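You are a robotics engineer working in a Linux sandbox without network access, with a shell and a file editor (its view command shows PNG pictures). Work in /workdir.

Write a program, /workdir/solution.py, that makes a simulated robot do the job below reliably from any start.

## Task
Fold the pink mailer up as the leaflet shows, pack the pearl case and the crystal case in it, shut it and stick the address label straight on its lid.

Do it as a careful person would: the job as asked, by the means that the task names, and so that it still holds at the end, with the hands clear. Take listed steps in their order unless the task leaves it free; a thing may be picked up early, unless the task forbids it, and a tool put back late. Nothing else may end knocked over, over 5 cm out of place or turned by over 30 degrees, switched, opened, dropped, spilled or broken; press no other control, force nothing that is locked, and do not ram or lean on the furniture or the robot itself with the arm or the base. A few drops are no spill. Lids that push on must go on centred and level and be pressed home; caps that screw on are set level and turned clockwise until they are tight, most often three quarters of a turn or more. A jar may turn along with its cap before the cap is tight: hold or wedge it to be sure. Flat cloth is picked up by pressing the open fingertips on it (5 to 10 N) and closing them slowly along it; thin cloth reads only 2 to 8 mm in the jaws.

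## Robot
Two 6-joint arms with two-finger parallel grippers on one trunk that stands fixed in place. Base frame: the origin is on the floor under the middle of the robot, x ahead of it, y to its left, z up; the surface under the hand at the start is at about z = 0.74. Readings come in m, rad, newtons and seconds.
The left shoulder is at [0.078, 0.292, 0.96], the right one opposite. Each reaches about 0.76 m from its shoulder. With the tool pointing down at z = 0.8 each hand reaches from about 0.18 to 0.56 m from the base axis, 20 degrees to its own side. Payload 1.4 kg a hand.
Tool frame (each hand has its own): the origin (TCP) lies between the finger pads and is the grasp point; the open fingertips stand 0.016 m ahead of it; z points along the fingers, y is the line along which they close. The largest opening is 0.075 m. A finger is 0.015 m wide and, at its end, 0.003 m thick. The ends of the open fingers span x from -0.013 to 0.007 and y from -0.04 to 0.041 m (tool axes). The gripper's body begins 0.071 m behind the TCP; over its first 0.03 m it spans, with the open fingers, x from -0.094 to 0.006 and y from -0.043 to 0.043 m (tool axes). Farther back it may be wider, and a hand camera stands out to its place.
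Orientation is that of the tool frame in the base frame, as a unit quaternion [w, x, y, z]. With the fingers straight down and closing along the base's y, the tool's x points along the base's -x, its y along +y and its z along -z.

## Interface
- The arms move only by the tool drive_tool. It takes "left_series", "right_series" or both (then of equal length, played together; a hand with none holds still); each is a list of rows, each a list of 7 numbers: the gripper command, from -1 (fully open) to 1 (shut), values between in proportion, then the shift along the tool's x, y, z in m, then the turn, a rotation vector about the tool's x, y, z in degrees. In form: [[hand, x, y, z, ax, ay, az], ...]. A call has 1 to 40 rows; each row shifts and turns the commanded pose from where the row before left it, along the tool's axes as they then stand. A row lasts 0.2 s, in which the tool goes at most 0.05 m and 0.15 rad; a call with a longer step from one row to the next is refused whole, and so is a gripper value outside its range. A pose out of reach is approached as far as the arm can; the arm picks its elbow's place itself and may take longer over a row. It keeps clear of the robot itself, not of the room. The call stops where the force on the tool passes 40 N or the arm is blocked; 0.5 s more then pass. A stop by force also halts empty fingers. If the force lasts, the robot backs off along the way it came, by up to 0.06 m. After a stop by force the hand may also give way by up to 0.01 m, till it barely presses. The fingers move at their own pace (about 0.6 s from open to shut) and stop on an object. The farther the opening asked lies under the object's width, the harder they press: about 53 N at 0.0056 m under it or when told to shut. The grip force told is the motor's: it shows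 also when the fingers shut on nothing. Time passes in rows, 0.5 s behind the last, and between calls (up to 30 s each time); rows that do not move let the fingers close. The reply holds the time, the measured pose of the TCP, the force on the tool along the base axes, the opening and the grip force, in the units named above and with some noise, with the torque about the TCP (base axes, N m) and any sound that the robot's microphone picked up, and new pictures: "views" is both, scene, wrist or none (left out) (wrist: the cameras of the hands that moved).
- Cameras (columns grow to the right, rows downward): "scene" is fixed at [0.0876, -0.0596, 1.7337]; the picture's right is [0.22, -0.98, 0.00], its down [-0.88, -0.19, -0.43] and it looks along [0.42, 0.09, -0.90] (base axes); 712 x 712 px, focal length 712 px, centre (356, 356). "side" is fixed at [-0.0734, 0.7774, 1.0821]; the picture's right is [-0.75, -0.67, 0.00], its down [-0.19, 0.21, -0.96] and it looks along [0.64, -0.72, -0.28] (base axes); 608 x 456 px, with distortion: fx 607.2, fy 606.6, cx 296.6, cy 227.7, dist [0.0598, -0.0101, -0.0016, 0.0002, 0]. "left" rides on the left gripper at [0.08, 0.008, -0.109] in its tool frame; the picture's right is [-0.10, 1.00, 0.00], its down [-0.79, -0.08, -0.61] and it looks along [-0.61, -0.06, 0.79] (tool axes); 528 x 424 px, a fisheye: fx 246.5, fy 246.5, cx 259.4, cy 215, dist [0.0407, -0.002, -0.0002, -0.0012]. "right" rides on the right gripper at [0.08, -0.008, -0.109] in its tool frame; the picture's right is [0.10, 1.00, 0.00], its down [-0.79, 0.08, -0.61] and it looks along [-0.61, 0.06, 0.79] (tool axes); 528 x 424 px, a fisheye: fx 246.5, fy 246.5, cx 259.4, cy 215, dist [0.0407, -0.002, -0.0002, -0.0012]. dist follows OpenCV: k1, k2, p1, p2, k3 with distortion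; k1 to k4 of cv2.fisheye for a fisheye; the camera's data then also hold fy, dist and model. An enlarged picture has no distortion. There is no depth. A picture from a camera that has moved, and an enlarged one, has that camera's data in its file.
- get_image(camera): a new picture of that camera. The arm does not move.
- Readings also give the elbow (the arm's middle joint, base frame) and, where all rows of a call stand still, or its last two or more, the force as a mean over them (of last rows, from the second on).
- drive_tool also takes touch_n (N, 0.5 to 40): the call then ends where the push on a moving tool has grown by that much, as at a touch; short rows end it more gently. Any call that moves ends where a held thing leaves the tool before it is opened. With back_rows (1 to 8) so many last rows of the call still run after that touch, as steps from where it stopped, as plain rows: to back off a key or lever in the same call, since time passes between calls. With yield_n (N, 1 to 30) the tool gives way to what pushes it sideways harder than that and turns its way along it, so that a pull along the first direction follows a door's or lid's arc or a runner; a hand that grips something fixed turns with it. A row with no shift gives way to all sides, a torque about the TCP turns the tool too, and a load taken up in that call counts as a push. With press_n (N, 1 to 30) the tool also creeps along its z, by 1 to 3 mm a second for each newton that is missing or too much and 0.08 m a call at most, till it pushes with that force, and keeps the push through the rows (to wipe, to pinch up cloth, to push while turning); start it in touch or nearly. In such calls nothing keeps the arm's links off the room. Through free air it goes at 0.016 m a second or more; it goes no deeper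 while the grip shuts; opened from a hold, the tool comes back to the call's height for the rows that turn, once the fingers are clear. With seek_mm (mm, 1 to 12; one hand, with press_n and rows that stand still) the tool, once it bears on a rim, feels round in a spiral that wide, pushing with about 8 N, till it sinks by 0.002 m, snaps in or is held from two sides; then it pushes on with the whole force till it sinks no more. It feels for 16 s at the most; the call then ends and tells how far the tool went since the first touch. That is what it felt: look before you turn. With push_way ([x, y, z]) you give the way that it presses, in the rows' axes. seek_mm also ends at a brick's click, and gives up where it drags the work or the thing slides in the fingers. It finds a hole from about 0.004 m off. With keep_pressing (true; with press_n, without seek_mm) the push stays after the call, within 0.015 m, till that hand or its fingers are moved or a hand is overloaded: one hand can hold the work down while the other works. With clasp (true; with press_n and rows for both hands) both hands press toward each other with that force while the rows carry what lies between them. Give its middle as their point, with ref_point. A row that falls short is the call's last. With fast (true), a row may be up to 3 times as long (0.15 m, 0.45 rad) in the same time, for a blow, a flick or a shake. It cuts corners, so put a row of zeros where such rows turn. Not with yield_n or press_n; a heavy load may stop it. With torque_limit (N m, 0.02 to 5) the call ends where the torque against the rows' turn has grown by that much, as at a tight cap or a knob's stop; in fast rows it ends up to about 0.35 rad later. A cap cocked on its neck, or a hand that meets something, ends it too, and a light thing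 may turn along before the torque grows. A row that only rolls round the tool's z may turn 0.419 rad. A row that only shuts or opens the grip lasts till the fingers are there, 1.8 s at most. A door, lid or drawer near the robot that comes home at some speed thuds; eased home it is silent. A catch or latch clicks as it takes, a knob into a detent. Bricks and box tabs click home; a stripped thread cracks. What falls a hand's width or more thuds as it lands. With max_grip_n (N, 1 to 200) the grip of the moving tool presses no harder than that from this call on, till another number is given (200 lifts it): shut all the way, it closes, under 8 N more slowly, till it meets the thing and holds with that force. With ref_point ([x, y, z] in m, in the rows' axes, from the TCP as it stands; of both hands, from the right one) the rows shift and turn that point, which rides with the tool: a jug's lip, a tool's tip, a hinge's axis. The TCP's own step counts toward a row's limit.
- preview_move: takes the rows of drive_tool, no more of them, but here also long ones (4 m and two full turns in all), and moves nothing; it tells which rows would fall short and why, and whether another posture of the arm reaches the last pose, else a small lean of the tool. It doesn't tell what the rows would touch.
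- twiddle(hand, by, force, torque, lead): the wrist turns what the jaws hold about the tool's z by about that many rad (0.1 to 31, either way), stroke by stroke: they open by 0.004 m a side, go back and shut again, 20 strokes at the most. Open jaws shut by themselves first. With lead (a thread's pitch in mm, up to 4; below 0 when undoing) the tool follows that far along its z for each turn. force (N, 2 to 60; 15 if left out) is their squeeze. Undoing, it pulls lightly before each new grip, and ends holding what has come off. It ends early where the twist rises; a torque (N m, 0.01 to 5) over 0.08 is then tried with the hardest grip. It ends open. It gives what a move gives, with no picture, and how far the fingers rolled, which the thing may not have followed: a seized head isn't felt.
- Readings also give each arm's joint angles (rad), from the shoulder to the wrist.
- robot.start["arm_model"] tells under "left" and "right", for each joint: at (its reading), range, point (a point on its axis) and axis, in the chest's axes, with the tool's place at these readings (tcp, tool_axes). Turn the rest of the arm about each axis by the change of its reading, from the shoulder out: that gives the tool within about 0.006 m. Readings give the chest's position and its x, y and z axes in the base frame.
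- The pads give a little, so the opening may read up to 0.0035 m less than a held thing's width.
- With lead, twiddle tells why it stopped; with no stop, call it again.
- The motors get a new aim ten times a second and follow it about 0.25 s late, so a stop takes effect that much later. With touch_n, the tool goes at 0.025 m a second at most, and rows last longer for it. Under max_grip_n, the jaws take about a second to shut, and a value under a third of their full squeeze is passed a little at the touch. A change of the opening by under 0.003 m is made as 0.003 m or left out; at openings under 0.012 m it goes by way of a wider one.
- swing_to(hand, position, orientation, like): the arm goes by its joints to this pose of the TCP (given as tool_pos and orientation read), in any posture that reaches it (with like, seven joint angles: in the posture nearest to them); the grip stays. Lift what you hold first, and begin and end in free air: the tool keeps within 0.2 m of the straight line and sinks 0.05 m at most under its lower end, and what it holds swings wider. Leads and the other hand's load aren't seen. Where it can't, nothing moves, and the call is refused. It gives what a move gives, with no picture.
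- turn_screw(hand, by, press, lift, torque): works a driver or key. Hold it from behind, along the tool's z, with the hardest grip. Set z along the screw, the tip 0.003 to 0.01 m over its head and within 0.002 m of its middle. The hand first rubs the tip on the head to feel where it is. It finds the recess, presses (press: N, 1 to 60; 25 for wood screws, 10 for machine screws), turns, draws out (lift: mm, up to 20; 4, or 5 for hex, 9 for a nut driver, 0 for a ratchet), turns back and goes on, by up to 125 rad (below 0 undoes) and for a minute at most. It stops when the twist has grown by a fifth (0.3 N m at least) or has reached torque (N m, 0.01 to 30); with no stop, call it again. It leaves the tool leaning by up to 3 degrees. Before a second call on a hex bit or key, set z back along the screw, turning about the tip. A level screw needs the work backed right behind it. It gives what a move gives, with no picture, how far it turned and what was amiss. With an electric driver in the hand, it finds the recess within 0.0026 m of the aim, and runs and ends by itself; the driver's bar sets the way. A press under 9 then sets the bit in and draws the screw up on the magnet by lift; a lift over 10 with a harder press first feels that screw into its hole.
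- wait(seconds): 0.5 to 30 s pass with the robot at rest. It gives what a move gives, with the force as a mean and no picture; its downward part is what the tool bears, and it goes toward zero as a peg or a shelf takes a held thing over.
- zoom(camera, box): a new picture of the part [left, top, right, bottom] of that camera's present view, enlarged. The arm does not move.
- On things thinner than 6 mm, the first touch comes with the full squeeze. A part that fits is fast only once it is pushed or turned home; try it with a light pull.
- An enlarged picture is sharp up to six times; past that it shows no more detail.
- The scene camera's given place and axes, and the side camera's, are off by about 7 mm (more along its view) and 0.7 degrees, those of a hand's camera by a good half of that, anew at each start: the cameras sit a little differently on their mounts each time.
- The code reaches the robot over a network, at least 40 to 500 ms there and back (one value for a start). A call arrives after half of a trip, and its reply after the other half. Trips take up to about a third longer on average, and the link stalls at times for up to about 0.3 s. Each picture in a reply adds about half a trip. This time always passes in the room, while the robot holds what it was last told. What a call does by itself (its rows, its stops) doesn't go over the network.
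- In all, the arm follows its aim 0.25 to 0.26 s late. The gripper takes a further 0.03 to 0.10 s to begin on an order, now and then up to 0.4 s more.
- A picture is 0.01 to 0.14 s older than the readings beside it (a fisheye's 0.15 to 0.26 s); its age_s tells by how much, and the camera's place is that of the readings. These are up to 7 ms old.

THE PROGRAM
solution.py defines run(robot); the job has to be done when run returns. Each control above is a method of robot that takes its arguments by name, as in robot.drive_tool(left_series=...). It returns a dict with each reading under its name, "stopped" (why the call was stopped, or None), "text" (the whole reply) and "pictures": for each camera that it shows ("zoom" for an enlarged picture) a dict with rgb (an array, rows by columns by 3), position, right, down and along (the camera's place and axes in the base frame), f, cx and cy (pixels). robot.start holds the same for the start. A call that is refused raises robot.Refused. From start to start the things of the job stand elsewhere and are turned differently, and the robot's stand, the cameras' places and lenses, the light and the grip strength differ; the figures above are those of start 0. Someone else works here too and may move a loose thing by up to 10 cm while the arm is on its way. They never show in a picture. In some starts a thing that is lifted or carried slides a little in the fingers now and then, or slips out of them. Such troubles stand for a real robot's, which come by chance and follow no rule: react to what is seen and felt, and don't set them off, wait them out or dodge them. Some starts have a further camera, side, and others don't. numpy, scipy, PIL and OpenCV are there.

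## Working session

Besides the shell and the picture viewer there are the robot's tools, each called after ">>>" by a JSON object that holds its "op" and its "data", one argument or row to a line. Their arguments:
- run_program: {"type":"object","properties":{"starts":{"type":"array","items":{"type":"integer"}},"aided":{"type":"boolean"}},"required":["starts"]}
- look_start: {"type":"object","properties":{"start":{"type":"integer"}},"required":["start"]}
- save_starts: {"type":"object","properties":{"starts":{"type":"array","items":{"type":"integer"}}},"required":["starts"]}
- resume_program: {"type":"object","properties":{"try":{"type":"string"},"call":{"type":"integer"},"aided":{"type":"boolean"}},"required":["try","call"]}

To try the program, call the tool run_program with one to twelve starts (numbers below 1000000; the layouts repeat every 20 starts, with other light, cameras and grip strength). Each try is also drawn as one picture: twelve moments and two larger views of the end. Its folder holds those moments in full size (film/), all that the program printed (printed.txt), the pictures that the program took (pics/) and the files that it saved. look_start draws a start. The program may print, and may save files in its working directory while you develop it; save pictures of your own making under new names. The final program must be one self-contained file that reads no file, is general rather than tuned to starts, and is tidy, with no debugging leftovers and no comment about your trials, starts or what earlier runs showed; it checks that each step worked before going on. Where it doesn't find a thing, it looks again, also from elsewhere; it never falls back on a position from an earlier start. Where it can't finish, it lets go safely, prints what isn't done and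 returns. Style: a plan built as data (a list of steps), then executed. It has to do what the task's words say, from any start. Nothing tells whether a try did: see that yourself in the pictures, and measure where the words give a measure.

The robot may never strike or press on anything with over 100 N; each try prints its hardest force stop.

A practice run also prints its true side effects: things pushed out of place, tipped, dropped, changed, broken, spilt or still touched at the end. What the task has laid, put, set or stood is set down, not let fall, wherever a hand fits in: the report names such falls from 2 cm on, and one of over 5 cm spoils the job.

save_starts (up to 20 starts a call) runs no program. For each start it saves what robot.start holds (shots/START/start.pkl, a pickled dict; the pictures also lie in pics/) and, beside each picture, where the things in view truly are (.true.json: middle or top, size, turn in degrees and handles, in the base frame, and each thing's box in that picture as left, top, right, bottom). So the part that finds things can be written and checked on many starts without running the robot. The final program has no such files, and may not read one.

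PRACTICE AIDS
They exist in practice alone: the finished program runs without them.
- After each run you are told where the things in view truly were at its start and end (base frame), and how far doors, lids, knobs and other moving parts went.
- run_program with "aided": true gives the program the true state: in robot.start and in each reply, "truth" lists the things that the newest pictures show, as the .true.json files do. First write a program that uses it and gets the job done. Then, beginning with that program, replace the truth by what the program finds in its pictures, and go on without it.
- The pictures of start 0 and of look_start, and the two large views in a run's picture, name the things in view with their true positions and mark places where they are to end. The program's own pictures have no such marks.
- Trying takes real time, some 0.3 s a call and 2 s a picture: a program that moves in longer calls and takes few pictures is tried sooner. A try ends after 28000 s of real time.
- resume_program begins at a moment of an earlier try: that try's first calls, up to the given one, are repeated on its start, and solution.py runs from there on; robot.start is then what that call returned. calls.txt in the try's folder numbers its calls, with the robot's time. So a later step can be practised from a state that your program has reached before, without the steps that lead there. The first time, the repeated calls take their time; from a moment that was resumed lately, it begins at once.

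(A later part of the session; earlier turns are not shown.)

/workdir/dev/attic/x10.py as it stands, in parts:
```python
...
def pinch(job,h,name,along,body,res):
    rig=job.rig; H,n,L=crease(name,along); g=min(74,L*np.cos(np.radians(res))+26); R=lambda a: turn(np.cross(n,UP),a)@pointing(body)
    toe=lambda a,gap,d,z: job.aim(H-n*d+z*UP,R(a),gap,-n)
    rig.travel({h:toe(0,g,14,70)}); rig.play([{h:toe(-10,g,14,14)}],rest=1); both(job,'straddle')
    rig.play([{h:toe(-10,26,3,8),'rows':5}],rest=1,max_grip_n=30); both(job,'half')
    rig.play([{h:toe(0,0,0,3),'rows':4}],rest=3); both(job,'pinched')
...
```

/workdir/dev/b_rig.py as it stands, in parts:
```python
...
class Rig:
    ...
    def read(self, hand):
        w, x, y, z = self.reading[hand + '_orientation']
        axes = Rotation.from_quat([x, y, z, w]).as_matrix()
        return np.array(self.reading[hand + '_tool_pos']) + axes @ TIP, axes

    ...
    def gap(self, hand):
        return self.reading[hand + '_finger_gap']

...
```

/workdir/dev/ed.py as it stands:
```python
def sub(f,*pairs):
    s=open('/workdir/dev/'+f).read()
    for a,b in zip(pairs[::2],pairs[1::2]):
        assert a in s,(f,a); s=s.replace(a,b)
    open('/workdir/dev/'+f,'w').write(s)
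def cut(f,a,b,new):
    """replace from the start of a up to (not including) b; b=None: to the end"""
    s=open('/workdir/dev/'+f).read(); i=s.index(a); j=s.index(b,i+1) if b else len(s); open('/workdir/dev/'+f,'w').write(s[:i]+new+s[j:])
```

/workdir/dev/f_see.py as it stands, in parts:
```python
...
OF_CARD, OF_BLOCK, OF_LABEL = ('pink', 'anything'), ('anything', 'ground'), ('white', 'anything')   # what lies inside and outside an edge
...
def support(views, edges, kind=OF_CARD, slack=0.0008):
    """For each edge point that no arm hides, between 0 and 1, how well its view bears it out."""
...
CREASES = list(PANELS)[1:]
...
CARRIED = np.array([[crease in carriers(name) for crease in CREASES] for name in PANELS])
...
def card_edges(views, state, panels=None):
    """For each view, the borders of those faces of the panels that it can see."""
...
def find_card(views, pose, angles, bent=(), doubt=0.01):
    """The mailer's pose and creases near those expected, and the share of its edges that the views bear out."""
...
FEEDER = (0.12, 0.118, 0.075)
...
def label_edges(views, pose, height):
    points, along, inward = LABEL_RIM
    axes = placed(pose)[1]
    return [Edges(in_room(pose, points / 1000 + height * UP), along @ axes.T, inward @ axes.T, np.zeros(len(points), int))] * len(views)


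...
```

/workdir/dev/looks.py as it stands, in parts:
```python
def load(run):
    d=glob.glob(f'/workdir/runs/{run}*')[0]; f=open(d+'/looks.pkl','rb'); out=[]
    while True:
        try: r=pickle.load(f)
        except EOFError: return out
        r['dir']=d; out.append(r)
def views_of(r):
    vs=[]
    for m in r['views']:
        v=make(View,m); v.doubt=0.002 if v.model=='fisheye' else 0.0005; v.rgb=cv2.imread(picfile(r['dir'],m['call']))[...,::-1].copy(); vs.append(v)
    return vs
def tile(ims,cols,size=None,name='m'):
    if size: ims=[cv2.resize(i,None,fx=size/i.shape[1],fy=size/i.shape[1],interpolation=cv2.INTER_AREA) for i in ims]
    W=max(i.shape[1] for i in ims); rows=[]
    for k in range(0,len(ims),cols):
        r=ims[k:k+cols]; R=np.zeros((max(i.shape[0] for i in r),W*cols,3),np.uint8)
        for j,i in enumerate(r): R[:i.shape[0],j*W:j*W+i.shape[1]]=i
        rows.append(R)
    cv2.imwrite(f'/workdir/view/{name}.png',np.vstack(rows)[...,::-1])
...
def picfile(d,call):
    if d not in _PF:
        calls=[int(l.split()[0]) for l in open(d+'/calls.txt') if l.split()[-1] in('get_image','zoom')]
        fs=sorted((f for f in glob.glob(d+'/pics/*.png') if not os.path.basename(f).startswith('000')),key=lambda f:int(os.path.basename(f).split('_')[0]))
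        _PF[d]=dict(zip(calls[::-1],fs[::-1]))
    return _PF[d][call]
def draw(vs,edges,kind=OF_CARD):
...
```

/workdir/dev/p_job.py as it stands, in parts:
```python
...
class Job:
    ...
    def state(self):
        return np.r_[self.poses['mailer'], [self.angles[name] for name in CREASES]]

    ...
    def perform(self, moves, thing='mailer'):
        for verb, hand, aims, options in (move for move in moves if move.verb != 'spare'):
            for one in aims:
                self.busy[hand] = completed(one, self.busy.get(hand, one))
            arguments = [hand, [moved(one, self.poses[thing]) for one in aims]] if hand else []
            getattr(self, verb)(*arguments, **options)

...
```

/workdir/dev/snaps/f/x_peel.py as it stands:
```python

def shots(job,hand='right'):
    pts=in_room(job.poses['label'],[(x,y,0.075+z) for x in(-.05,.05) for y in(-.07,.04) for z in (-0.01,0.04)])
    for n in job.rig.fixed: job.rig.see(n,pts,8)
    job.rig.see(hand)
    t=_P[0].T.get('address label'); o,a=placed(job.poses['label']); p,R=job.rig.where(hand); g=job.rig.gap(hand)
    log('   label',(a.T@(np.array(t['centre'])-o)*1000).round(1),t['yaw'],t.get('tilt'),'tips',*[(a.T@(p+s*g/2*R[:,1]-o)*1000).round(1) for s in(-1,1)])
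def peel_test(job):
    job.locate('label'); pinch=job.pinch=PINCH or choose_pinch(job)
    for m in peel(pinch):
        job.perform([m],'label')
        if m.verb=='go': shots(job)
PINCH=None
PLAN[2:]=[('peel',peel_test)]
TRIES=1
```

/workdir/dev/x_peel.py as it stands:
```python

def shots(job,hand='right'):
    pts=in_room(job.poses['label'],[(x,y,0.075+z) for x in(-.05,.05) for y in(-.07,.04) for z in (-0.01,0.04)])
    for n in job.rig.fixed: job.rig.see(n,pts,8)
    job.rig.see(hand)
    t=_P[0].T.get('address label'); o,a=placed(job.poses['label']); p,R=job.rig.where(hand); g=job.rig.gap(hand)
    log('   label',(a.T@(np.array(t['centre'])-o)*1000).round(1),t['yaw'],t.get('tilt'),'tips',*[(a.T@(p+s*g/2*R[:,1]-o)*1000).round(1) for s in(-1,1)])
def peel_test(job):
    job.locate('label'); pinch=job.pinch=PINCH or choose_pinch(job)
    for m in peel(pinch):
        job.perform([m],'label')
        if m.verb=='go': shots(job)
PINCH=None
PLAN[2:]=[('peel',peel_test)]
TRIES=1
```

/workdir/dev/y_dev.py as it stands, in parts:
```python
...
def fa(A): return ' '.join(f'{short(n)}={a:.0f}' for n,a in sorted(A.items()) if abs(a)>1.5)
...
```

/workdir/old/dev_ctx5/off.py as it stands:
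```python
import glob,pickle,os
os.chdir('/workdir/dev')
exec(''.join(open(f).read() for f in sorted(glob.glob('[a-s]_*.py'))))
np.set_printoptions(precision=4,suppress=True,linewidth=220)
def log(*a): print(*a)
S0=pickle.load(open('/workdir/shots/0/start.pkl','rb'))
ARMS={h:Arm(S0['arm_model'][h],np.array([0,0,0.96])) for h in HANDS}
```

```bash
cd /workdir/dev; cat > /tmp/v.py <<'E'
exec(open('/workdir/dev/off.py').read()); exec(open('/workdir/dev/looks.py').read())
d='/workdir/runs/101_start44'
ims=[cv2.imread(picfile(d,c))[...,::-1] for c in (653,664,665,666)]
rs=[r for r in load('101_start44') if r['step']==21 and r['kind']=='glance']
r=rs[0]; vs=views_of(r); ims[0]=draw(vs,label_edges(vs,r['at'],FEEDER[2]),OF_LABEL)[0]
tile(ims,2,620)
E
python3 /tmp/v.py; head -20 off.py
```

```text
import glob,pickle,os,json
os.chdir('/workdir/dev')
exec(''.join(open(f).read() for f in sorted(glob.glob('[a-s]_*.py'))+['y_dev.py']))
def log(*a): print(*a)
def shot(L):
    S=pickle.load(open(f'/workdir/shots/{L}/start.pkl','rb')); S['truth']=[t for f in glob.glob(f'/workdir/shots/{L}/pics/*.true.json') for t in json.load(open(f))['things']]
    class R: start=S; Refused=Exception
    _P[0]=Proxy(R); job=Job(_P[0]); job.poses['mailer']=tpose('mailer'); l=job.poses['label']=tpose('address label')
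    for n in CASES: job.poses[n]=tpose(n)
    job.room=Room(list(job.rig.lenses.values()),job.poses['mailer'],Block(l+0.0428*heading(l[2]+90),(0.12,0.118,0.075)))
    return job
def ck(run,i):
    d=pickle.load(open(glob.glob(f'/workdir/runs/{run}*')[0]+f'/ck_{i:02d}.pkl','rb')); return restore(d[0],None)
```

View /workdir/view/m.png

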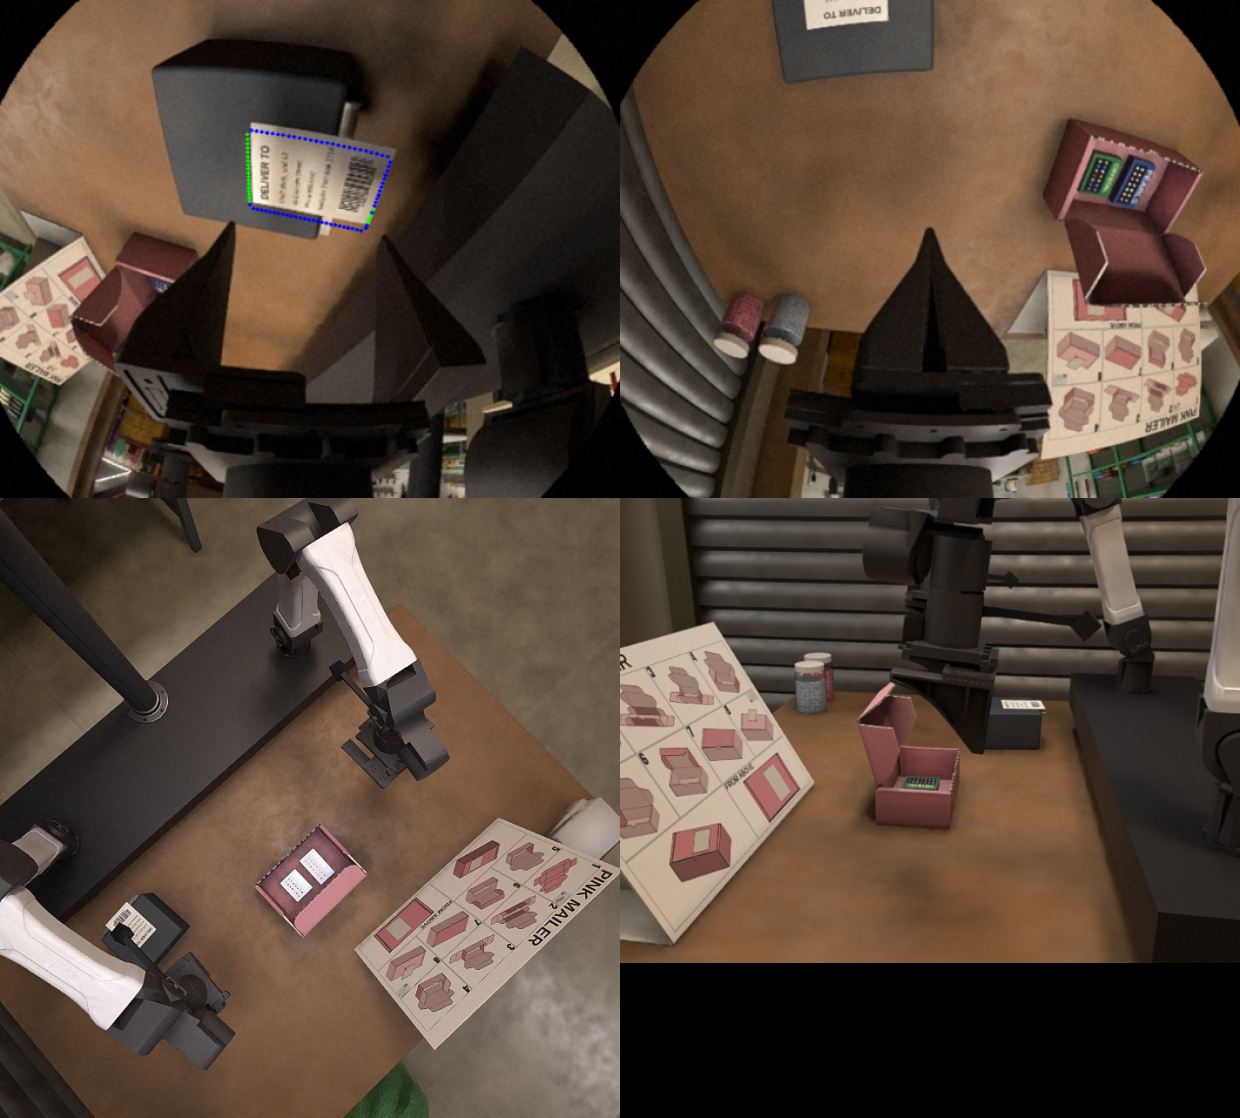

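```bash
cd /workdir/dev; W=200 ./seg 101_start44 590 645 | grep -v ' \. '; sed -n 1,330p f_see.py
```

```text
[596] gL -1.0,1.8,0.0 q0.85
[608] look 418,65,-90 d2,2,0 e-0,-2,-0.0 q0.78 lw=95/91 lt=90/82 li=90/97
[608] === step 19 fold the tuck flap cpu 93
[608] room [  0.418   0.065 -90.05 ] -> [  0.42   0.   -90.  ] rating 14
[610] gL -1.3,-0.9,0.0 q0.76
[621] look 417,2,-90 d-3,2,0 e-1,-1,0.4 q0.80 lw=95/91 lt=90/82 li=90/97
[623] gL -0.3,-0.6,0.0 q0.76
[630] gR -1.2,1.4,0.0 q0.68
[645] look 417,3,-89 d0,1,0 e-1,-1,-0.2 q0.73 l=90 tk=91/65 lw=96/91 lt=90/82 li=90/97
[645] === step 20 shut the lid cpu 101
[645] === step 21 peel the label off its feeder cpu 101


# ---------------------------------------------------------------- colours

WOOD = np.array([0.105, 0.087])


class Colours:
    """What each pixel of a view looks like, with the camera's colour cast taken out."""

    def __init__(self, rgb):
        red, green, blue = np.moveaxis(cv2.GaussianBlur(rgb.astype(np.float32), (0, 0), 0.8), -1, 0)
        self.light = (red + green + blue) / 3
        tint = np.stack([red - green, green - blue], -1) / (3 * self.light + 15)[..., None]
        table = (np.abs(tint - WOOD) < 0.04).all(-1) & (self.light > 40)
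        if table.mean() > 0.02:
            tint -= np.median(tint[table], 0) - WOOD
        self.red, self.yellow = tint[..., 0], tint[..., 1]
        self.wood = ramp(self.red, 0.05, 0.08) * ramp(self.yellow, 0.035, 0.065) * ramp(self.light, 15, 35)
        self.pink = ramp(self.red, 0.045, 0.075) * (1 - ramp(self.yellow, 0.025, 0.06)) * ramp(self.light, 18, 35)
        self.ground = np.minimum(self.wood + self.pink, 1)
        self.anything = np.ones_like(self.ground)
        self.usual = np.median(self.light[table]) if table.any() else 100.0
        self.look = np.stack([np.log(self.light + 12), 4 * self.red, 6 * self.yellow], -1)

    @cached_property
    def white(self):
        return ramp(self.light / self.usual, 1.15, 1.4) * (1 - ramp(np.hypot(self.red, self.yellow), 0.04, 0.07))

    @cached_property
    def dark(self):
        return (1 - ramp(self.light / self.usual, 0.9, 1.2)) * (1 - ramp(np.hypot(self.red, self.yellow), 0.05, 0.08))

    @cached_property
    def blue(self):
        return ramp(-self.yellow, 0.04, 0.09) * (1 - ramp(self.red, 0.0, 0.04))

    @cached_property
    def green(self):
        return ramp(-self.red, 0.04, 0.1) * ramp(self.yellow, -0.01, 0.03)


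def ramp(values, low, high):
    return np.clip((values - low) / (high - low), 0, 1).astype(np.float32)


# ---------------------------------------------------------------- fitting models to edges

Edges = namedtuple('Edges', 'points along inward part')
OF_CARD, OF_BLOCK, OF_LABEL = ('pink', 'anything'), ('anything', 'ground'), ('white', 'anything')   # what lies inside and outside an edge


def border(outline, step, margin=1.5):
    """Points along a flat polygon's sides, with the directions along them and into it."""
    outline = np.array(outline, float)
    hand = np.sign(cv2.contourArea(outline.astype(np.float32), True))
    rows = []
    for a, b in zip(outline, np.roll(outline, -1, 0)):
        length, way = np.linalg.norm(b - a), np.r_[unit(b - a), 0]
        count = int((length - 2 * margin) / step + 0.7)
        rows += [(np.r_[a, 0] + way * (length / 2 + step * (i - (count - 1) / 2)), way, hand * np.cross(UP, way)) for i in range(count)]
    return [np.array(column) for column in zip(*rows)]


def steps_across(view, edges, offsets, kind):
    """How plain a step of colour there is at each offset (px) outward of edge points, and how the offset grows as they move."""
    pixels = view.project(edges.points)
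    moves = np.stack([view.project(edges.points + 1e-4 * axis) - pixels for axis in np.eye(3)], 1) / 1e-4
    tangent, inward = (np.einsum('nk,nkj->nj', way, moves) for way in (edges.along, edges.inward))
    normal = unit(np.c_[-tangent[:, 1], tangent[:, 0]])
    normal = normal[:, None] * -np.sign((inward * normal).sum(1))[:, None, None]
    lines, colours = pixels[:, None] + offsets[:, None] * normal, view.colours
    merit = np.linalg.norm(view.sample(colours.look, lines - 1.3 * normal) - view.sample(colours.look, lines + 1.3 * normal), axis=-1) / 0.12
    for name, side in zip(kind, (-2.3, 2.3)):
        merit *= view.sample(getattr(colours, name), lines + side * normal)
    return merit * view.inside(pixels, 8)[:, None], (moves * normal).sum(-1)


def support(views, edges, kind=OF_CARD, slack=0.0008):
    """For each edge point that no arm hides, between 0 and 1, how well its view bears it out."""
    shares = [np.zeros(0)]
    for view, seen in zip(views, edges):
        if len(seen.part):
            merit, _ = steps_across(view, seen, np.linspace(-1, 1, 3) * slack * view.scale(seen.points), kind)
            pixels = view.project(seen.points[:, None] + seen.inward[:, None] * [[0.003], [-0.003]])
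            free = view.sample(view.colours.white if kind == OF_LABEL else view.colours.ground, pixels).max(1) > 0.5
            shares.append(ramp(merit.max(1), 0.6, 2)[free])
    return np.concatenate(shares)


def vote(views, edges, motions, changes, kind=OF_CARD):
    """Of these small changes of the state, the one that lays most edge points on steps of colour."""
    votes = np.zeros(len(changes))
    for view, seen in zip(views, edges):
        if len(seen.part):
            stride = max(1.0, 0.001 * view.scale(seen.points))
            merit, slope = steps_across(view, seen, np.arange(-24, 25) * stride, kind)
            offsets = np.einsum('nk,njk->nj', slope, motions(seen)[:, :changes.shape[1]]) @ changes.T / stride
            merit = cv2.blur(ramp(merit, 0.6, 2), (3, 1))
            votes += np.take_along_axis(merit, np.clip(offsets.round().astype(int) + 24, 0, 48), 1).sum(0)
    return changes[np.argmax(votes)] * votes.any()


def refine(views, edges, motions, spread, state, expected, reach, kind=OF_CARD):
    """One step that brings edges nearer to where the views show them; each view may be a little off by itself.

    `motions(edges)` tells how their points move with each value of the state.
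    """
    rows, misses = [np.zeros((0, len(state) + 3 * len(views)))], [np.zeros(0)]
    for i, (view, seen) in enumerate(zip(views, edges)):
        if len(seen.part):
            scale, line = view.scale(seen.points), np.linspace(-1, 1, 21)
            merit, slope = steps_across(view, seen, line * (reach * scale + 1), kind)
            miss, good = peaks(np.sqrt(merit) * (1 - 0.4 * line ** 2), line * (reach * scale + 1))
            own = np.zeros((len(miss), 3 * len(views)))
            own[:, 3 * i:3 * i + 3] = slope * view.doubt
            noise = np.hypot(0.6, scale * max(0.0005, reach / 4))
            rows.append(np.c_[np.einsum('nk,njk->nj', slope, motions(seen)) * spread, own][good] / noise)
            misses.append(miss[good] / noise)
    pull = np.r_[(expected - state) / spread, np.zeros(3 * len(views))]
    change, _ = robust_step(np.vstack(rows), np.concatenate(misses), 1.0, 4 * np.eye(len(pull)), 4 * pull)
    return state + change[:len(state)] * spread


NUDGES = np.mgrid[-7:8, -7:8, -4:5].reshape(3, -1).T * [0.002, 0.002, 1.0]


def turned_about(points, pivot, axis):
    """How points move per degree of a turn."""
    return np.radians(np.cross(axis, points - pivot))


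def sliding(points, pose):
    """How the points of a thing on the table move with its x, y and turn."""
    return np.stack(np.broadcast_arrays(X, Y, turned_about(points, placed(pose)[0], UP)), 1)


# ---------------------------------------------------------------- the folded mailer in pictures

CREASES = list(PANELS)[1:]


def carriers(name):
    """The creases that a panel turns with."""
    return [] if name == 'base' else carriers(PANELS[name][0]) + [name]


CARRIED = np.array([[crease in carriers(name) for crease in CREASES] for name in PANELS])
CONVEX = [ConvexHull(outline).equations for *_, outline in PANELS.values()]


def trace_panels():
    """The borders of all panels and slots on the flat blank (mm), and for each point the crease that it lies on, or -1."""
    parts = [(i, border(outline, 4.0)) for i, (*_, outline) in enumerate(PANELS.values())]
    parts += [(0, (points, along, -inward)) for points, along, inward in (border(1000 * slot, 4.0) for slot in SLOTS)]
    rim = Edges(*(np.vstack([part[k] for _, part in parts]) for k in range(3)), np.concatenate([[i] * len(part[0]) for i, part in parts]))
    creases = np.full(len(rim.part), -1)
    for i, (name, (parent, point, way, outline)) in list(enumerate(PANELS.items()))[1:]:
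        across = np.array([-way[1], way[0]])
        ends = [at for at in outline if abs((np.array(at) - point) @ way) < 0.5] @ across
        on = (np.abs((rim.points[:, :2] - point) @ way) < 0.5) & (np.abs(rim.points[:, :2] @ across - ends.mean()) < np.ptp(ends) / 2)
        creases[on & np.isin(rim.part, [i, list(PANELS).index(parent)])] = i - 1
    return rim, creases


RIM, ON_CREASE = trace_panels()


def folded(state):
    """Each panel's turn and shift (mm) in the base frame, for a state: the mailer's pose and then its creases' angles."""
    origin, axes = placed(state[:3])
    turns, shifts = map(np.array, zip(*fold(dict(zip(CREASES, state[3:]))).values()))
    return axes @ turns, shifts @ axes.T + 1000 * origin


def unhidden(view, turns, shifts, points, own=-1):
    """Which points (mm) no panel but their own hides from the view."""
    local = (np.vstack([points, 1000 * view.position]) - shifts[:, None]) @ turns
    share = (PIVOT - local[:, :-1, 2]) / (local[:, -1:, 2] - local[:, :-1, 2] + 1e-9)
    hits = local[:, :-1, :2] + share[..., None] * (local[:, -1:, :2] - local[:, :-1, :2])
    return np.all([(share[i] < 0) | (share[i] > 1) | (own == i) | ((hits[i] @ sides[:, :2].T + sides[:, 2]).max(1) > 0.5)
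                   for i, sides in enumerate(CONVEX)], 0)


def card_edges(views, state, panels=None):
    """For each view, the borders of those faces of the panels that it can see."""
    turns, shifts = folded(state)
    plain = np.r_[np.abs(state[3:]), 90][ON_CREASE] > 35
    rim = Edges(*(column[plain if panels is None else plain & panels[RIM.part]] for column in RIM))
    points, along, inward = (np.einsum('nij,nj->ni', turns[rim.part], column) for column in rim[:3])
    normal = turns[rim.part, :, 2]
    points += shifts[rim.part] + PIVOT * normal
    edges = []
    for view in views:
        eye = 1000 * view.position
        facing = (unit(eye - points) * normal).sum(1)
        face = points + PIVOT * np.sign(facing)[:, None] * normal
        free = (np.abs(facing) > 0.12) & (face[:, 2] > 1000 * TABLE - 1) & ((face - eye) @ view.axes[:, 2] > 20)
        free &= unhidden(view, turns, shifts, face + 2 * inward, rim.part)
        edges.append(Edges(face[free] / 1000, along[free], inward[free], rim.part[free]))
    return edges


def card_motions(state):
    turns, shifts = folded(state)
    pivots = np.array([turns[i] @ (*PANELS[name][1], PIVOT) + shifts[i] for i, name in enumerate(CREASES, 1)]) / 1000
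    axes = np.array([turns[i] @ np.cross((*PANELS[name][2], 0), UP) for i, name in enumerate(CREASES, 1)])
    return lambda edges: np.concatenate([sliding(edges.points, state[:3]),
                                         turned_about(edges.points[:, None], pivots, axes) * CARRIED[edges.part, :, None]], 1)


def cover_score(views, points):
    """How well sets of points fall on pink rather than on the table."""
    total = 0
    for view in views:
        colours = view.colours
        total = total + view.sample(cv2.blur(0.5 * colours.pink - colours.wood, (3, 3)), view.project(points))
    return total / len(views)


def place_card(views, state, doubtful):
    """The pose near the given one at which the card, folded as it is, covers the pink best."""
    turns, shifts = folded(np.r_[0, 0, 0, state[3:]])
    part, flat = RIM.part[::5], (RIM.points + 2.5 * RIM.inward + PIVOT * UP)[::5]
    points = (np.einsum('nij,nj->ni', turns[part], flat) + shifts[part]) / 1000 - TABLE * UP
    weights = np.where(doubtful[part], 0.25, 1.0)
    pose, steps = state[:3], np.mgrid[-2:3, -2:3, -2:3].reshape(3, -1).T
    for size in (0.03, 0.02, 0.012, 0.007, 0.004, 0.002):
        poses = pose + steps * size * np.array([1, 1, 400])
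        pose = poses[np.argmax(cover_score(views, in_room(poses, points)) @ weights / weights.sum()
                               - np.abs(poses - state[:3]) @ [0.15, 0.15, 0.0004])]
    return pose


def pink_middle(views, pose, angles):
    """The pose that puts the card's middle where the views agree on most pink."""
    points = card_points(angles)
    spots = summits(density(views, 'pink', np.median(points[:, 2]), 0.15), 1, 0.02)
    return pose + np.r_[spots[0] - in_room(pose, points).mean(0)[:2], 0] if len(spots) else pose


def search_crease(views, state, k, inertia):
    """The angle of one crease that the edges of its panels bear out best; the present one has this many points' start."""
    def merit(angle):
        trial = np.r_[state[:3 + k], angle, state[4 + k:]]
        borne = (support(views, card_edges(views, trial, CARRIED[:, k]), slack=0.0015) - 0.55).sum()
        return borne - min(abs(angle - state[3 + k]), 10) / 10 * inertia

    return max([state[3 + k], *(np.arange(-10, 100, 2.5) if CREASES[k] in ('back', 'lid') else range(0, 151, 5))], key=merit)


def snapped(angles):
    """The angles with those of a locked side wall, and of what it holds, made exact."""
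    angles = dict(angles)
    for side in HANDS:
        if angles[f'{side} outer'] > 85 and abs(angles[f'{side} top'] - 90) < 16 and abs(angles[f'{side} inner'] - 90) < 16:
            angles.update({f'{side} {name}': 89.7 for name in ('outer', 'top', 'inner', 'front ear', 'back ear')})
            angles.update(back=90.0, lid=angles['lid'] + angles['back'] - 90)
    return angles


def find_card(views, pose, angles, bent=(), doubt=0.01):
    """The mailer's pose and creases near those expected, and the share of its edges that the views bear out."""
    state = np.r_[pose, [angles[name] for name in CREASES]]
    changed = np.isin(CREASES, list(bent))
    doubtful = CARRIED[:, changed].any(1)

    def settle(state, reaches, panels=None):
        loose = changed | (np.abs(state[3:]) > 4)
        spread, expected = np.r_[doubt, doubt, 500 * doubt, np.where(changed, 8, np.where(loose, 4, 0.7))], state * np.r_[1, 1, 1, loose]
        for reach in reaches:
            state = refine(views, card_edges(views, state, panels), card_motions(state), spread, state, expected, reach)
        return state

    def start_from(pose):
        trial = np.r_[pose, state[3:]]
        trial[:3] += vote(views, card_edges(views, trial, ~doubtful), card_motions(trial), NUDGES)
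        return settle(trial, (0.003, 0.002), ~doubtful)

    state = max([start_from(pose), start_from(place_card(views, state, doubtful))],
                key=lambda trial: (support(views, card_edges(views, trial, ~doubtful)) - 0.3).sum())
    for k in range(len(CREASES)):
        shares = support(views, card_edges(views, state, np.arange(len(PANELS)) == k + 1))
        if changed[k] or len(shares) > 15 and shares.mean() < 0.5:
            state[3 + k] = search_crease(views, state, k, 2 if changed[k] else 12)
    state = settle(state, (0.003, 0.002, 0.0012, 0.0012))
    shares = support(views, card_edges(views, state))
    return state[:3], snapped(zip(CREASES, state[3:])), shares.sum() / (len(shares) + 40)


# ---------------------------------------------------------------- the cases and the label in pictures

CASES = {'pearl case': (0.070, 0.042, 0.016), 'crystal case': (0.056, 0.046, 0.016)}
HUES = {'pearl case': 'blue', 'crystal case': 'green'}
LABEL = (0.06, 0.08)
FEEDER = (0.12, 0.118, 0.075)
FEEDER_BEHIND = 0.0428      # from the label's middle to the feeder's, along the label's y
LABEL_RIM = border(np.array([(-500, -500), (500, -500), (500, 500), (-500, 500)]) * LABEL, 3.0)


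def block_edges(views, pose, size, foot=0.0):
    """For each view, the outline of an upright block against what is behind it."""
    (origin, axes), half, edges = placed(pose), np.array(size) / 2, []
    middle = origin + (foot + half[2]) * UP
    for view in views:
        eye, rows = (view.position - middle) @ axes, []
        for (along, a, b), i, j in product(permutations(range(3)), (-1, 1), (-1, 1)):
            if i * eye[a] > half[a] and j * eye[b] <= half[b]:
                ways = axes.T[[along, a, b]]
                rows += [(middle + [t, i * half[a], j * half[b]] @ ways, ways[0], -j * ways[2], 0)
                         for t in np.arange(0.004 - half[along], half[along] - 0.003, 0.003)]
        edges.append(Edges(*map(np.array, zip(*rows))))
    return edges


def label_edges(views, pose, height):
    points, along, inward = LABEL_RIM
    axes = placed(pose)[1]
    return [Edges(in_room(pose, points / 1000 + height * UP), along @ axes.T, inward @ axes.T, np.zeros(len(points), int))] * len(views)


def feeder_pose(label):
    return label + FEEDER_BEHIND * heading(label[2] + 90)


def borne_out(views, edges, kind, slack=0.0008):
    shares = support(views, edges, kind, slack)
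    return shares.sum() / (len(shares) + 15)
```

```bash
cd /workdir/dev; cat > /tmp/v.py <<'E'
exec(open('/workdir/dev/off.py').read()); exec(open('/workdir/dev/looks.py').read())
rs=[r for r in load('101_start44') if r['step']==19 and r['kind']=='look']
r=rs[-1]; vs=views_of(r); print(r['angles'],r['tangles'],r['bent'])
_sc=search_crease
def search_crease(views,state,k,inertia):
    a=_sc(views,state,k,inertia); print(CREASES[k],state[3+k],'->',a)
    if CREASES[k]=='lid':
        for ang in [state[3+k],-25,-20,-17.5,-15,-12.5,-10,-5,0,30,60,85,87.5,90]:
            t=np.r_[state[:3+k],ang,state[4+k:]]
            s1=support(views,card_edges(views,t,CARRIED[:,k]),slack=0.0015); s2=support(views,card_edges(views,t),slack=0.0015)
            print(f'{ang:.0f} n{len(s1)} {s1.mean():.2f} {(s1-.55).sum():.0f} | all n{len(s2)} {(s2-.55).sum():.0f}')
    return a
p,A,q=find_card(vs,r['pose'],r['angles'],r['bent']); print(p,fa(A),q)
st=np.r_[p,[(r['angles']|r['tangles'])[n] for n in CREASES]]
tile(draw(vs,card_edges(vs,st)),2,560)
E
python3 /tmp/v.py
```

```text
{'front': np.float64(93.66829067770107), 'back': 90.0, 'lid': np.float64(0.24565813123821556), 'tuck': 62, 'left front ear': 89.7, 'left back ear': 89.7, 'left wing': np.float64(94.87032148547159), 'left outer': 89.7, 'left top': 89.7, 'left inner': 89.7, 'right front ear': 89.7, 'right back ear': 89.7, 'right wing': np.float64(87.55268077497826), 'right outer': 89.7, 'right top': 89.7, 'right inner': 89.7} {'right wing': 90.2, 'right back ear': 89.4, 'left front ear': 89.5, 'right front ear': 89.5, 'tuck': 65.0, 'right outer': 89.5, 'right top': 85.7, 'right inner': 93.6, 'left wing': 90.7, 'left outer': 89.5, 'left top': 81.9, 'left inner': 97.2} {'tuck': 62}
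lid -0.11075077530061495 -> 90.0
-0 n534 0.26 -156 | all n1846 250
-25 n667 0.47 -53 | all n2115 379
-20 n661 0.61 38 | all n2103 467
-18 n617 0.68 82 | all n2053 510
-15 n554 0.81 142 | all n1981 569
-12 n570 0.60 31 | all n1941 448
-10 n504 0.44 -57 | all n1865 357
-5 n470 0.36 -89 | all n1805 322
0 n534 0.26 -156 | all n1845 250
30 n560 0.26 -165 | all n1602 145
60 n923 0.24 -290 | all n1592 -82
85 n864 0.45 -82 | all n1569 137
88 n876 0.52 -23 | all n1651 217
90 n881 0.56 9 | all n1767 294
tuck 62.0 -> 90
[  0.4171   0.0031 -89.2132] b=90 f=93 lbe=90 lfe=90 li=90 lo=90 lt=90 lw=96 l=90 rbe=90 rfe=90 ri=90 ro=90 rt=90 rw=87 tk=91 0.733632079726319
```

View /workdir/view/m.png

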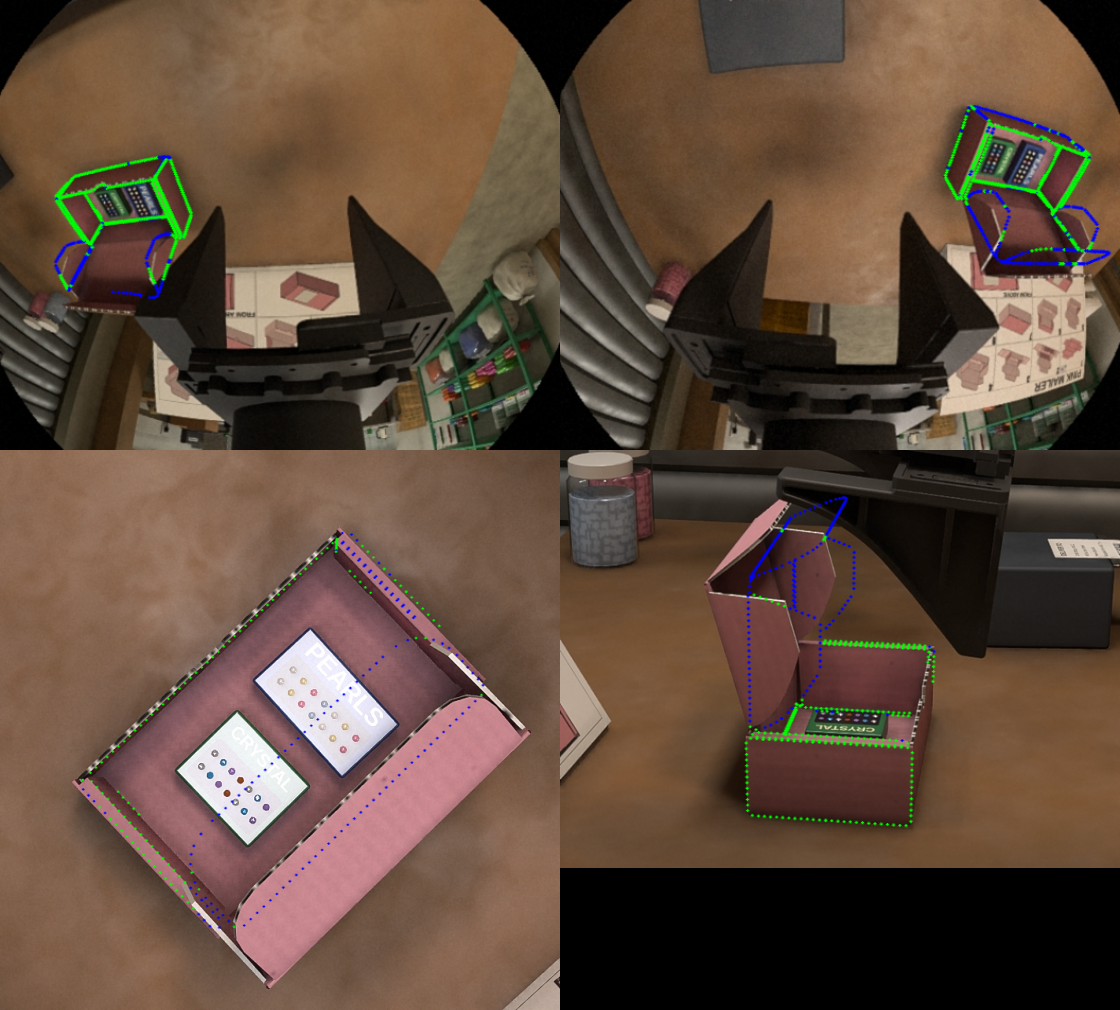

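```bash
cd /workdir/dev; python3 - <<'E'
import sys; sys.path.insert(0,'/workdir/dev')
from ed import *
sub('f_see.py',"np.arange(-10, 100, 2.5)","np.arange(-30, 100, 2.5)")
sub('x_peel.py',"""        job.perform([m],'label')
        if m.verb=='go': shots(job)""","""        if m.verb=='go' and len(m.aims)==6 and job.rig.gap(pinch.hand)>0.01:
            for a in m.aims: job.perform([m._replace(aims=[a])],'label'); shots(job)
            continue
        job.perform([m],'label')
        if m.verb=='go': shots(job)""")
E
./bld -r 101_start44 2 x_peel.py
```

```text
resume: try 101_start44 call 71
built 158612
```

>>> {"op": "resume_program", "data": {
  "try": "101_start44",
  "call": 71,
  "aided": true
}}

```text
start 44: the program ran to its end; ended at 136 s after 54 calls; force stops 0; side effects: parcel label is still touched; picture: runs/102_start44/film.png
truly, at the start (base frame, m): pink mailer middle [0.337, 0.062, 0.741], turned -176.0 degrees; pearl case middle [0.447, 0.237, 0.748], turned -33.0 degrees; pink mailer inside top [0.338, 0.058, 0.742], turned -176.0 degrees; crystal case middle [0.293, 0.25, 0.748], turned -67.0 degrees; address label middle [0.241, -0.32, 0.815], turned -83.0 degrees; pink mailer front wall middle [0.332, 0.141, 0.741], turned to 0.0 degrees (shut 90.0, open 0.0); pink mailer right lid wing middle [0.247, -0.104, 0.741], turned to 0.0 degrees (shut 90.0, open 0.0); pink mailer right back ear middle [0.232, -0.024, 0.741], turned to 0.0 degrees (shut 90.0, open 0.0); pink mailer lid middle [0.349, -0.095, 0.741], turned to -0.0 degrees (shut 90.0, open 0.0); pink mailer left front ear middle [0.443, 0.148, 0.741], turned to -0.0 degrees (shut 90.0, open 0.0); pink mailer right front ear middle [0.22, 0.132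, 0.741], turned to -0.0 degrees (shut 90.0, open 0.0); pink mailer back wall middle [0.343, -0.017, 0.741], turned to -0.0 degrees (shut 90.0, open 0.0); pink mailer tuck flap middle [0.354, -0.17, 0.741], turned to -0.0 degrees (shut 90.0, open 0.0); pink mailer right outer wall middle [0.218, 0.054, 0.741], turned to -0.0 degrees (shut 90.0, open 0.0); pink mailer right wall top middle [0.188, 0.051, 0.741], turned to 0.0 degrees (shut 90.0, open 0.0); pink mailer right inner wall middle [0.159, 0.049, 0.741], turned to 0.0 degrees (shut 90.0, open 0.0)
truly, at the end (base frame, m): pink mailer middle [0.337, 0.062, 0.741], turned -176.0 degrees; pearl case middle [0.447, 0.237, 0.748], turned -33.0 degrees; pink mailer inside top [0.338, 0.058, 0.742], turned -176.0 degrees; crystal case middle [0.293, 0.25, 0.748], turned -67.0 degrees; address label middle [0.248, -0.319, 0.882], turned -84.0 degrees; label feeder middle [0.284, -0.315, 0.777], turned -83.0 degrees; pink mailer tuck flap middle [0.354, -0.17, 0.741], turned to -0.0 degrees (shut 90.0, open 0.0); pink mailer front wall middle [0.332, 0.141, 0.741], turned to 0.0 degrees (shut 90.0, open 0.0); pink mailer right lid wing middle [0.247, -0.104, 0.741], turned to 0.0 degrees (shut 90.0, open 0.0); pink mailer right front ear middle [0.22, 0.132, 0.741], turned to -0.0 degrees (shut 90.0, open 0.0); pink mailer left front ear middle [0.443, 0.148, 0.741], turned to -0.0 degrees (shut 90.0, open 0.0); pink mailer lid middle [0.349, -0.095, 0.741], turned to -0.0 degrees (shut 90.0, open 0.0); pink mailer right outer wall middle [0.218, 0.054, 0.741], turned to -0.0 degrees (shut 90.0, open 0.0); pink mailer left outer wall middle [0.457, 0.071, 0.741], turned to -0.0 degrees (shut 90.0, open 0.0); pink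 mailer right back ear middle [0.232, -0.024, 0.741], turned to 0.0 degrees (shut 90.0, open 0.0); pink mailer right wall top middle [0.188, 0.051, 0.741], turned to 0.0 degrees (shut 90.0, open 0.0)
truly, parts that move: pink mailer front wall turns from 90 (shut) to 0 (open) degrees: 0 at the start, 0 to 0 on the way, 0 at the end; pink mailer right lid wing turns from 90 (shut) to 0 (open) degrees: 0 at the start, 0 to 0 on the way, 0 at the end; pink mailer right back ear turns from 90 (shut) to 0 (open) degrees: 0 at the start, 0 to 0 on the way, 0 at the end; pink mailer lid turns from 90 (shut) to 0 (open) degrees: -0 at the start, -0 to -0 on the way, -0 at the end; pink mailer left front ear turns from 90 (shut) to 0 (open) degrees: -0 at the start, -0 to -0 on the way, -0 at the end; pink mailer right front ear turns from 90 (shut) to 0 (open) degrees: -0 at the start, -0 to -0 on the way, -0 at the end; pink mailer back wall turns from 90 (shut) to 0 (open) degrees: -0 at the start, -0 to -0 on the way, -0 at the end; pink mailer tuck flap turns from 90 (shut) to 0 (open) degrees: -0 at the start, -0 to -0 on the way, -0 at the end
```

```bash
cd /workdir/dev; grep -h -E "label|pinch|TROUBLE|gR" ../runs/102_*/log.txt | cut -c1-170 | tail -16
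```

```text
[76]   at label n4 e1,2,-0.9 q0.84
[76]   pinch Pinch(hand='right', side=1, tilt=9, roll=-15) -0.010016067202338063
[79]   gR 5.3,-1.4,0.0 q0.70
[85]    label [ 2.3 -1.2 75. ] -83.0 0 tips [ 0.5 32.3 77.7] [  0.5 -41.7  66. ]
[89]    label [ 2.3 -1.2 75. ] -83.0 0 tips [-0.1 34.6 76.9] [ -0.1 -39.5  65.5]
[93]    label [ 2.3 -1.2 76. ] -83.0 0 tips [-0.5 34.6 78.7] [ -0.7 -39.5  67.9]
[97]    label [ 2.3 -1.2 78. ] -83.0 0 tips [-0.3 35.1 81.3] [ -0.5 -39.   70.7]
[101]    label [ 2.4 -0.2 82. ] -83.0 0 tips [ 0.3 38.  85.7] [  0.1 -36.2  75. ]
[105]    label [ 1.8  2.9 85. ] -83.0 0 tips [ 0.7 43.  90.9] [  0.7 -31.   79.3]
[109]    label [ 1.9  3.9 86. ] -83.0 0 tips [ 1.1 46.1 94.9] [  1.3 -27.9  83.1]
[113]    label [ 2.1  5.9 88. ] -83.0 0 tips [ 0.8 50.8 97.9] [  0.8 -23.2  86.2]
[117]    label [ 2.2  6.9 88. ] -83.0 1 tips [ 0.6 -2.9 85.7] [  0.6 -22.9  82.6]
[121]    label [ 2.6 10.9 89. ] -83.0 0 tips [  0.1 -15.   83.9] [  0.1 -15.4  83.8]
[125]    label [  2.1   5.9 142. ] -84.0 82 tips [  0.    4.6 162.8] [  0.    4.2 162.8]
```

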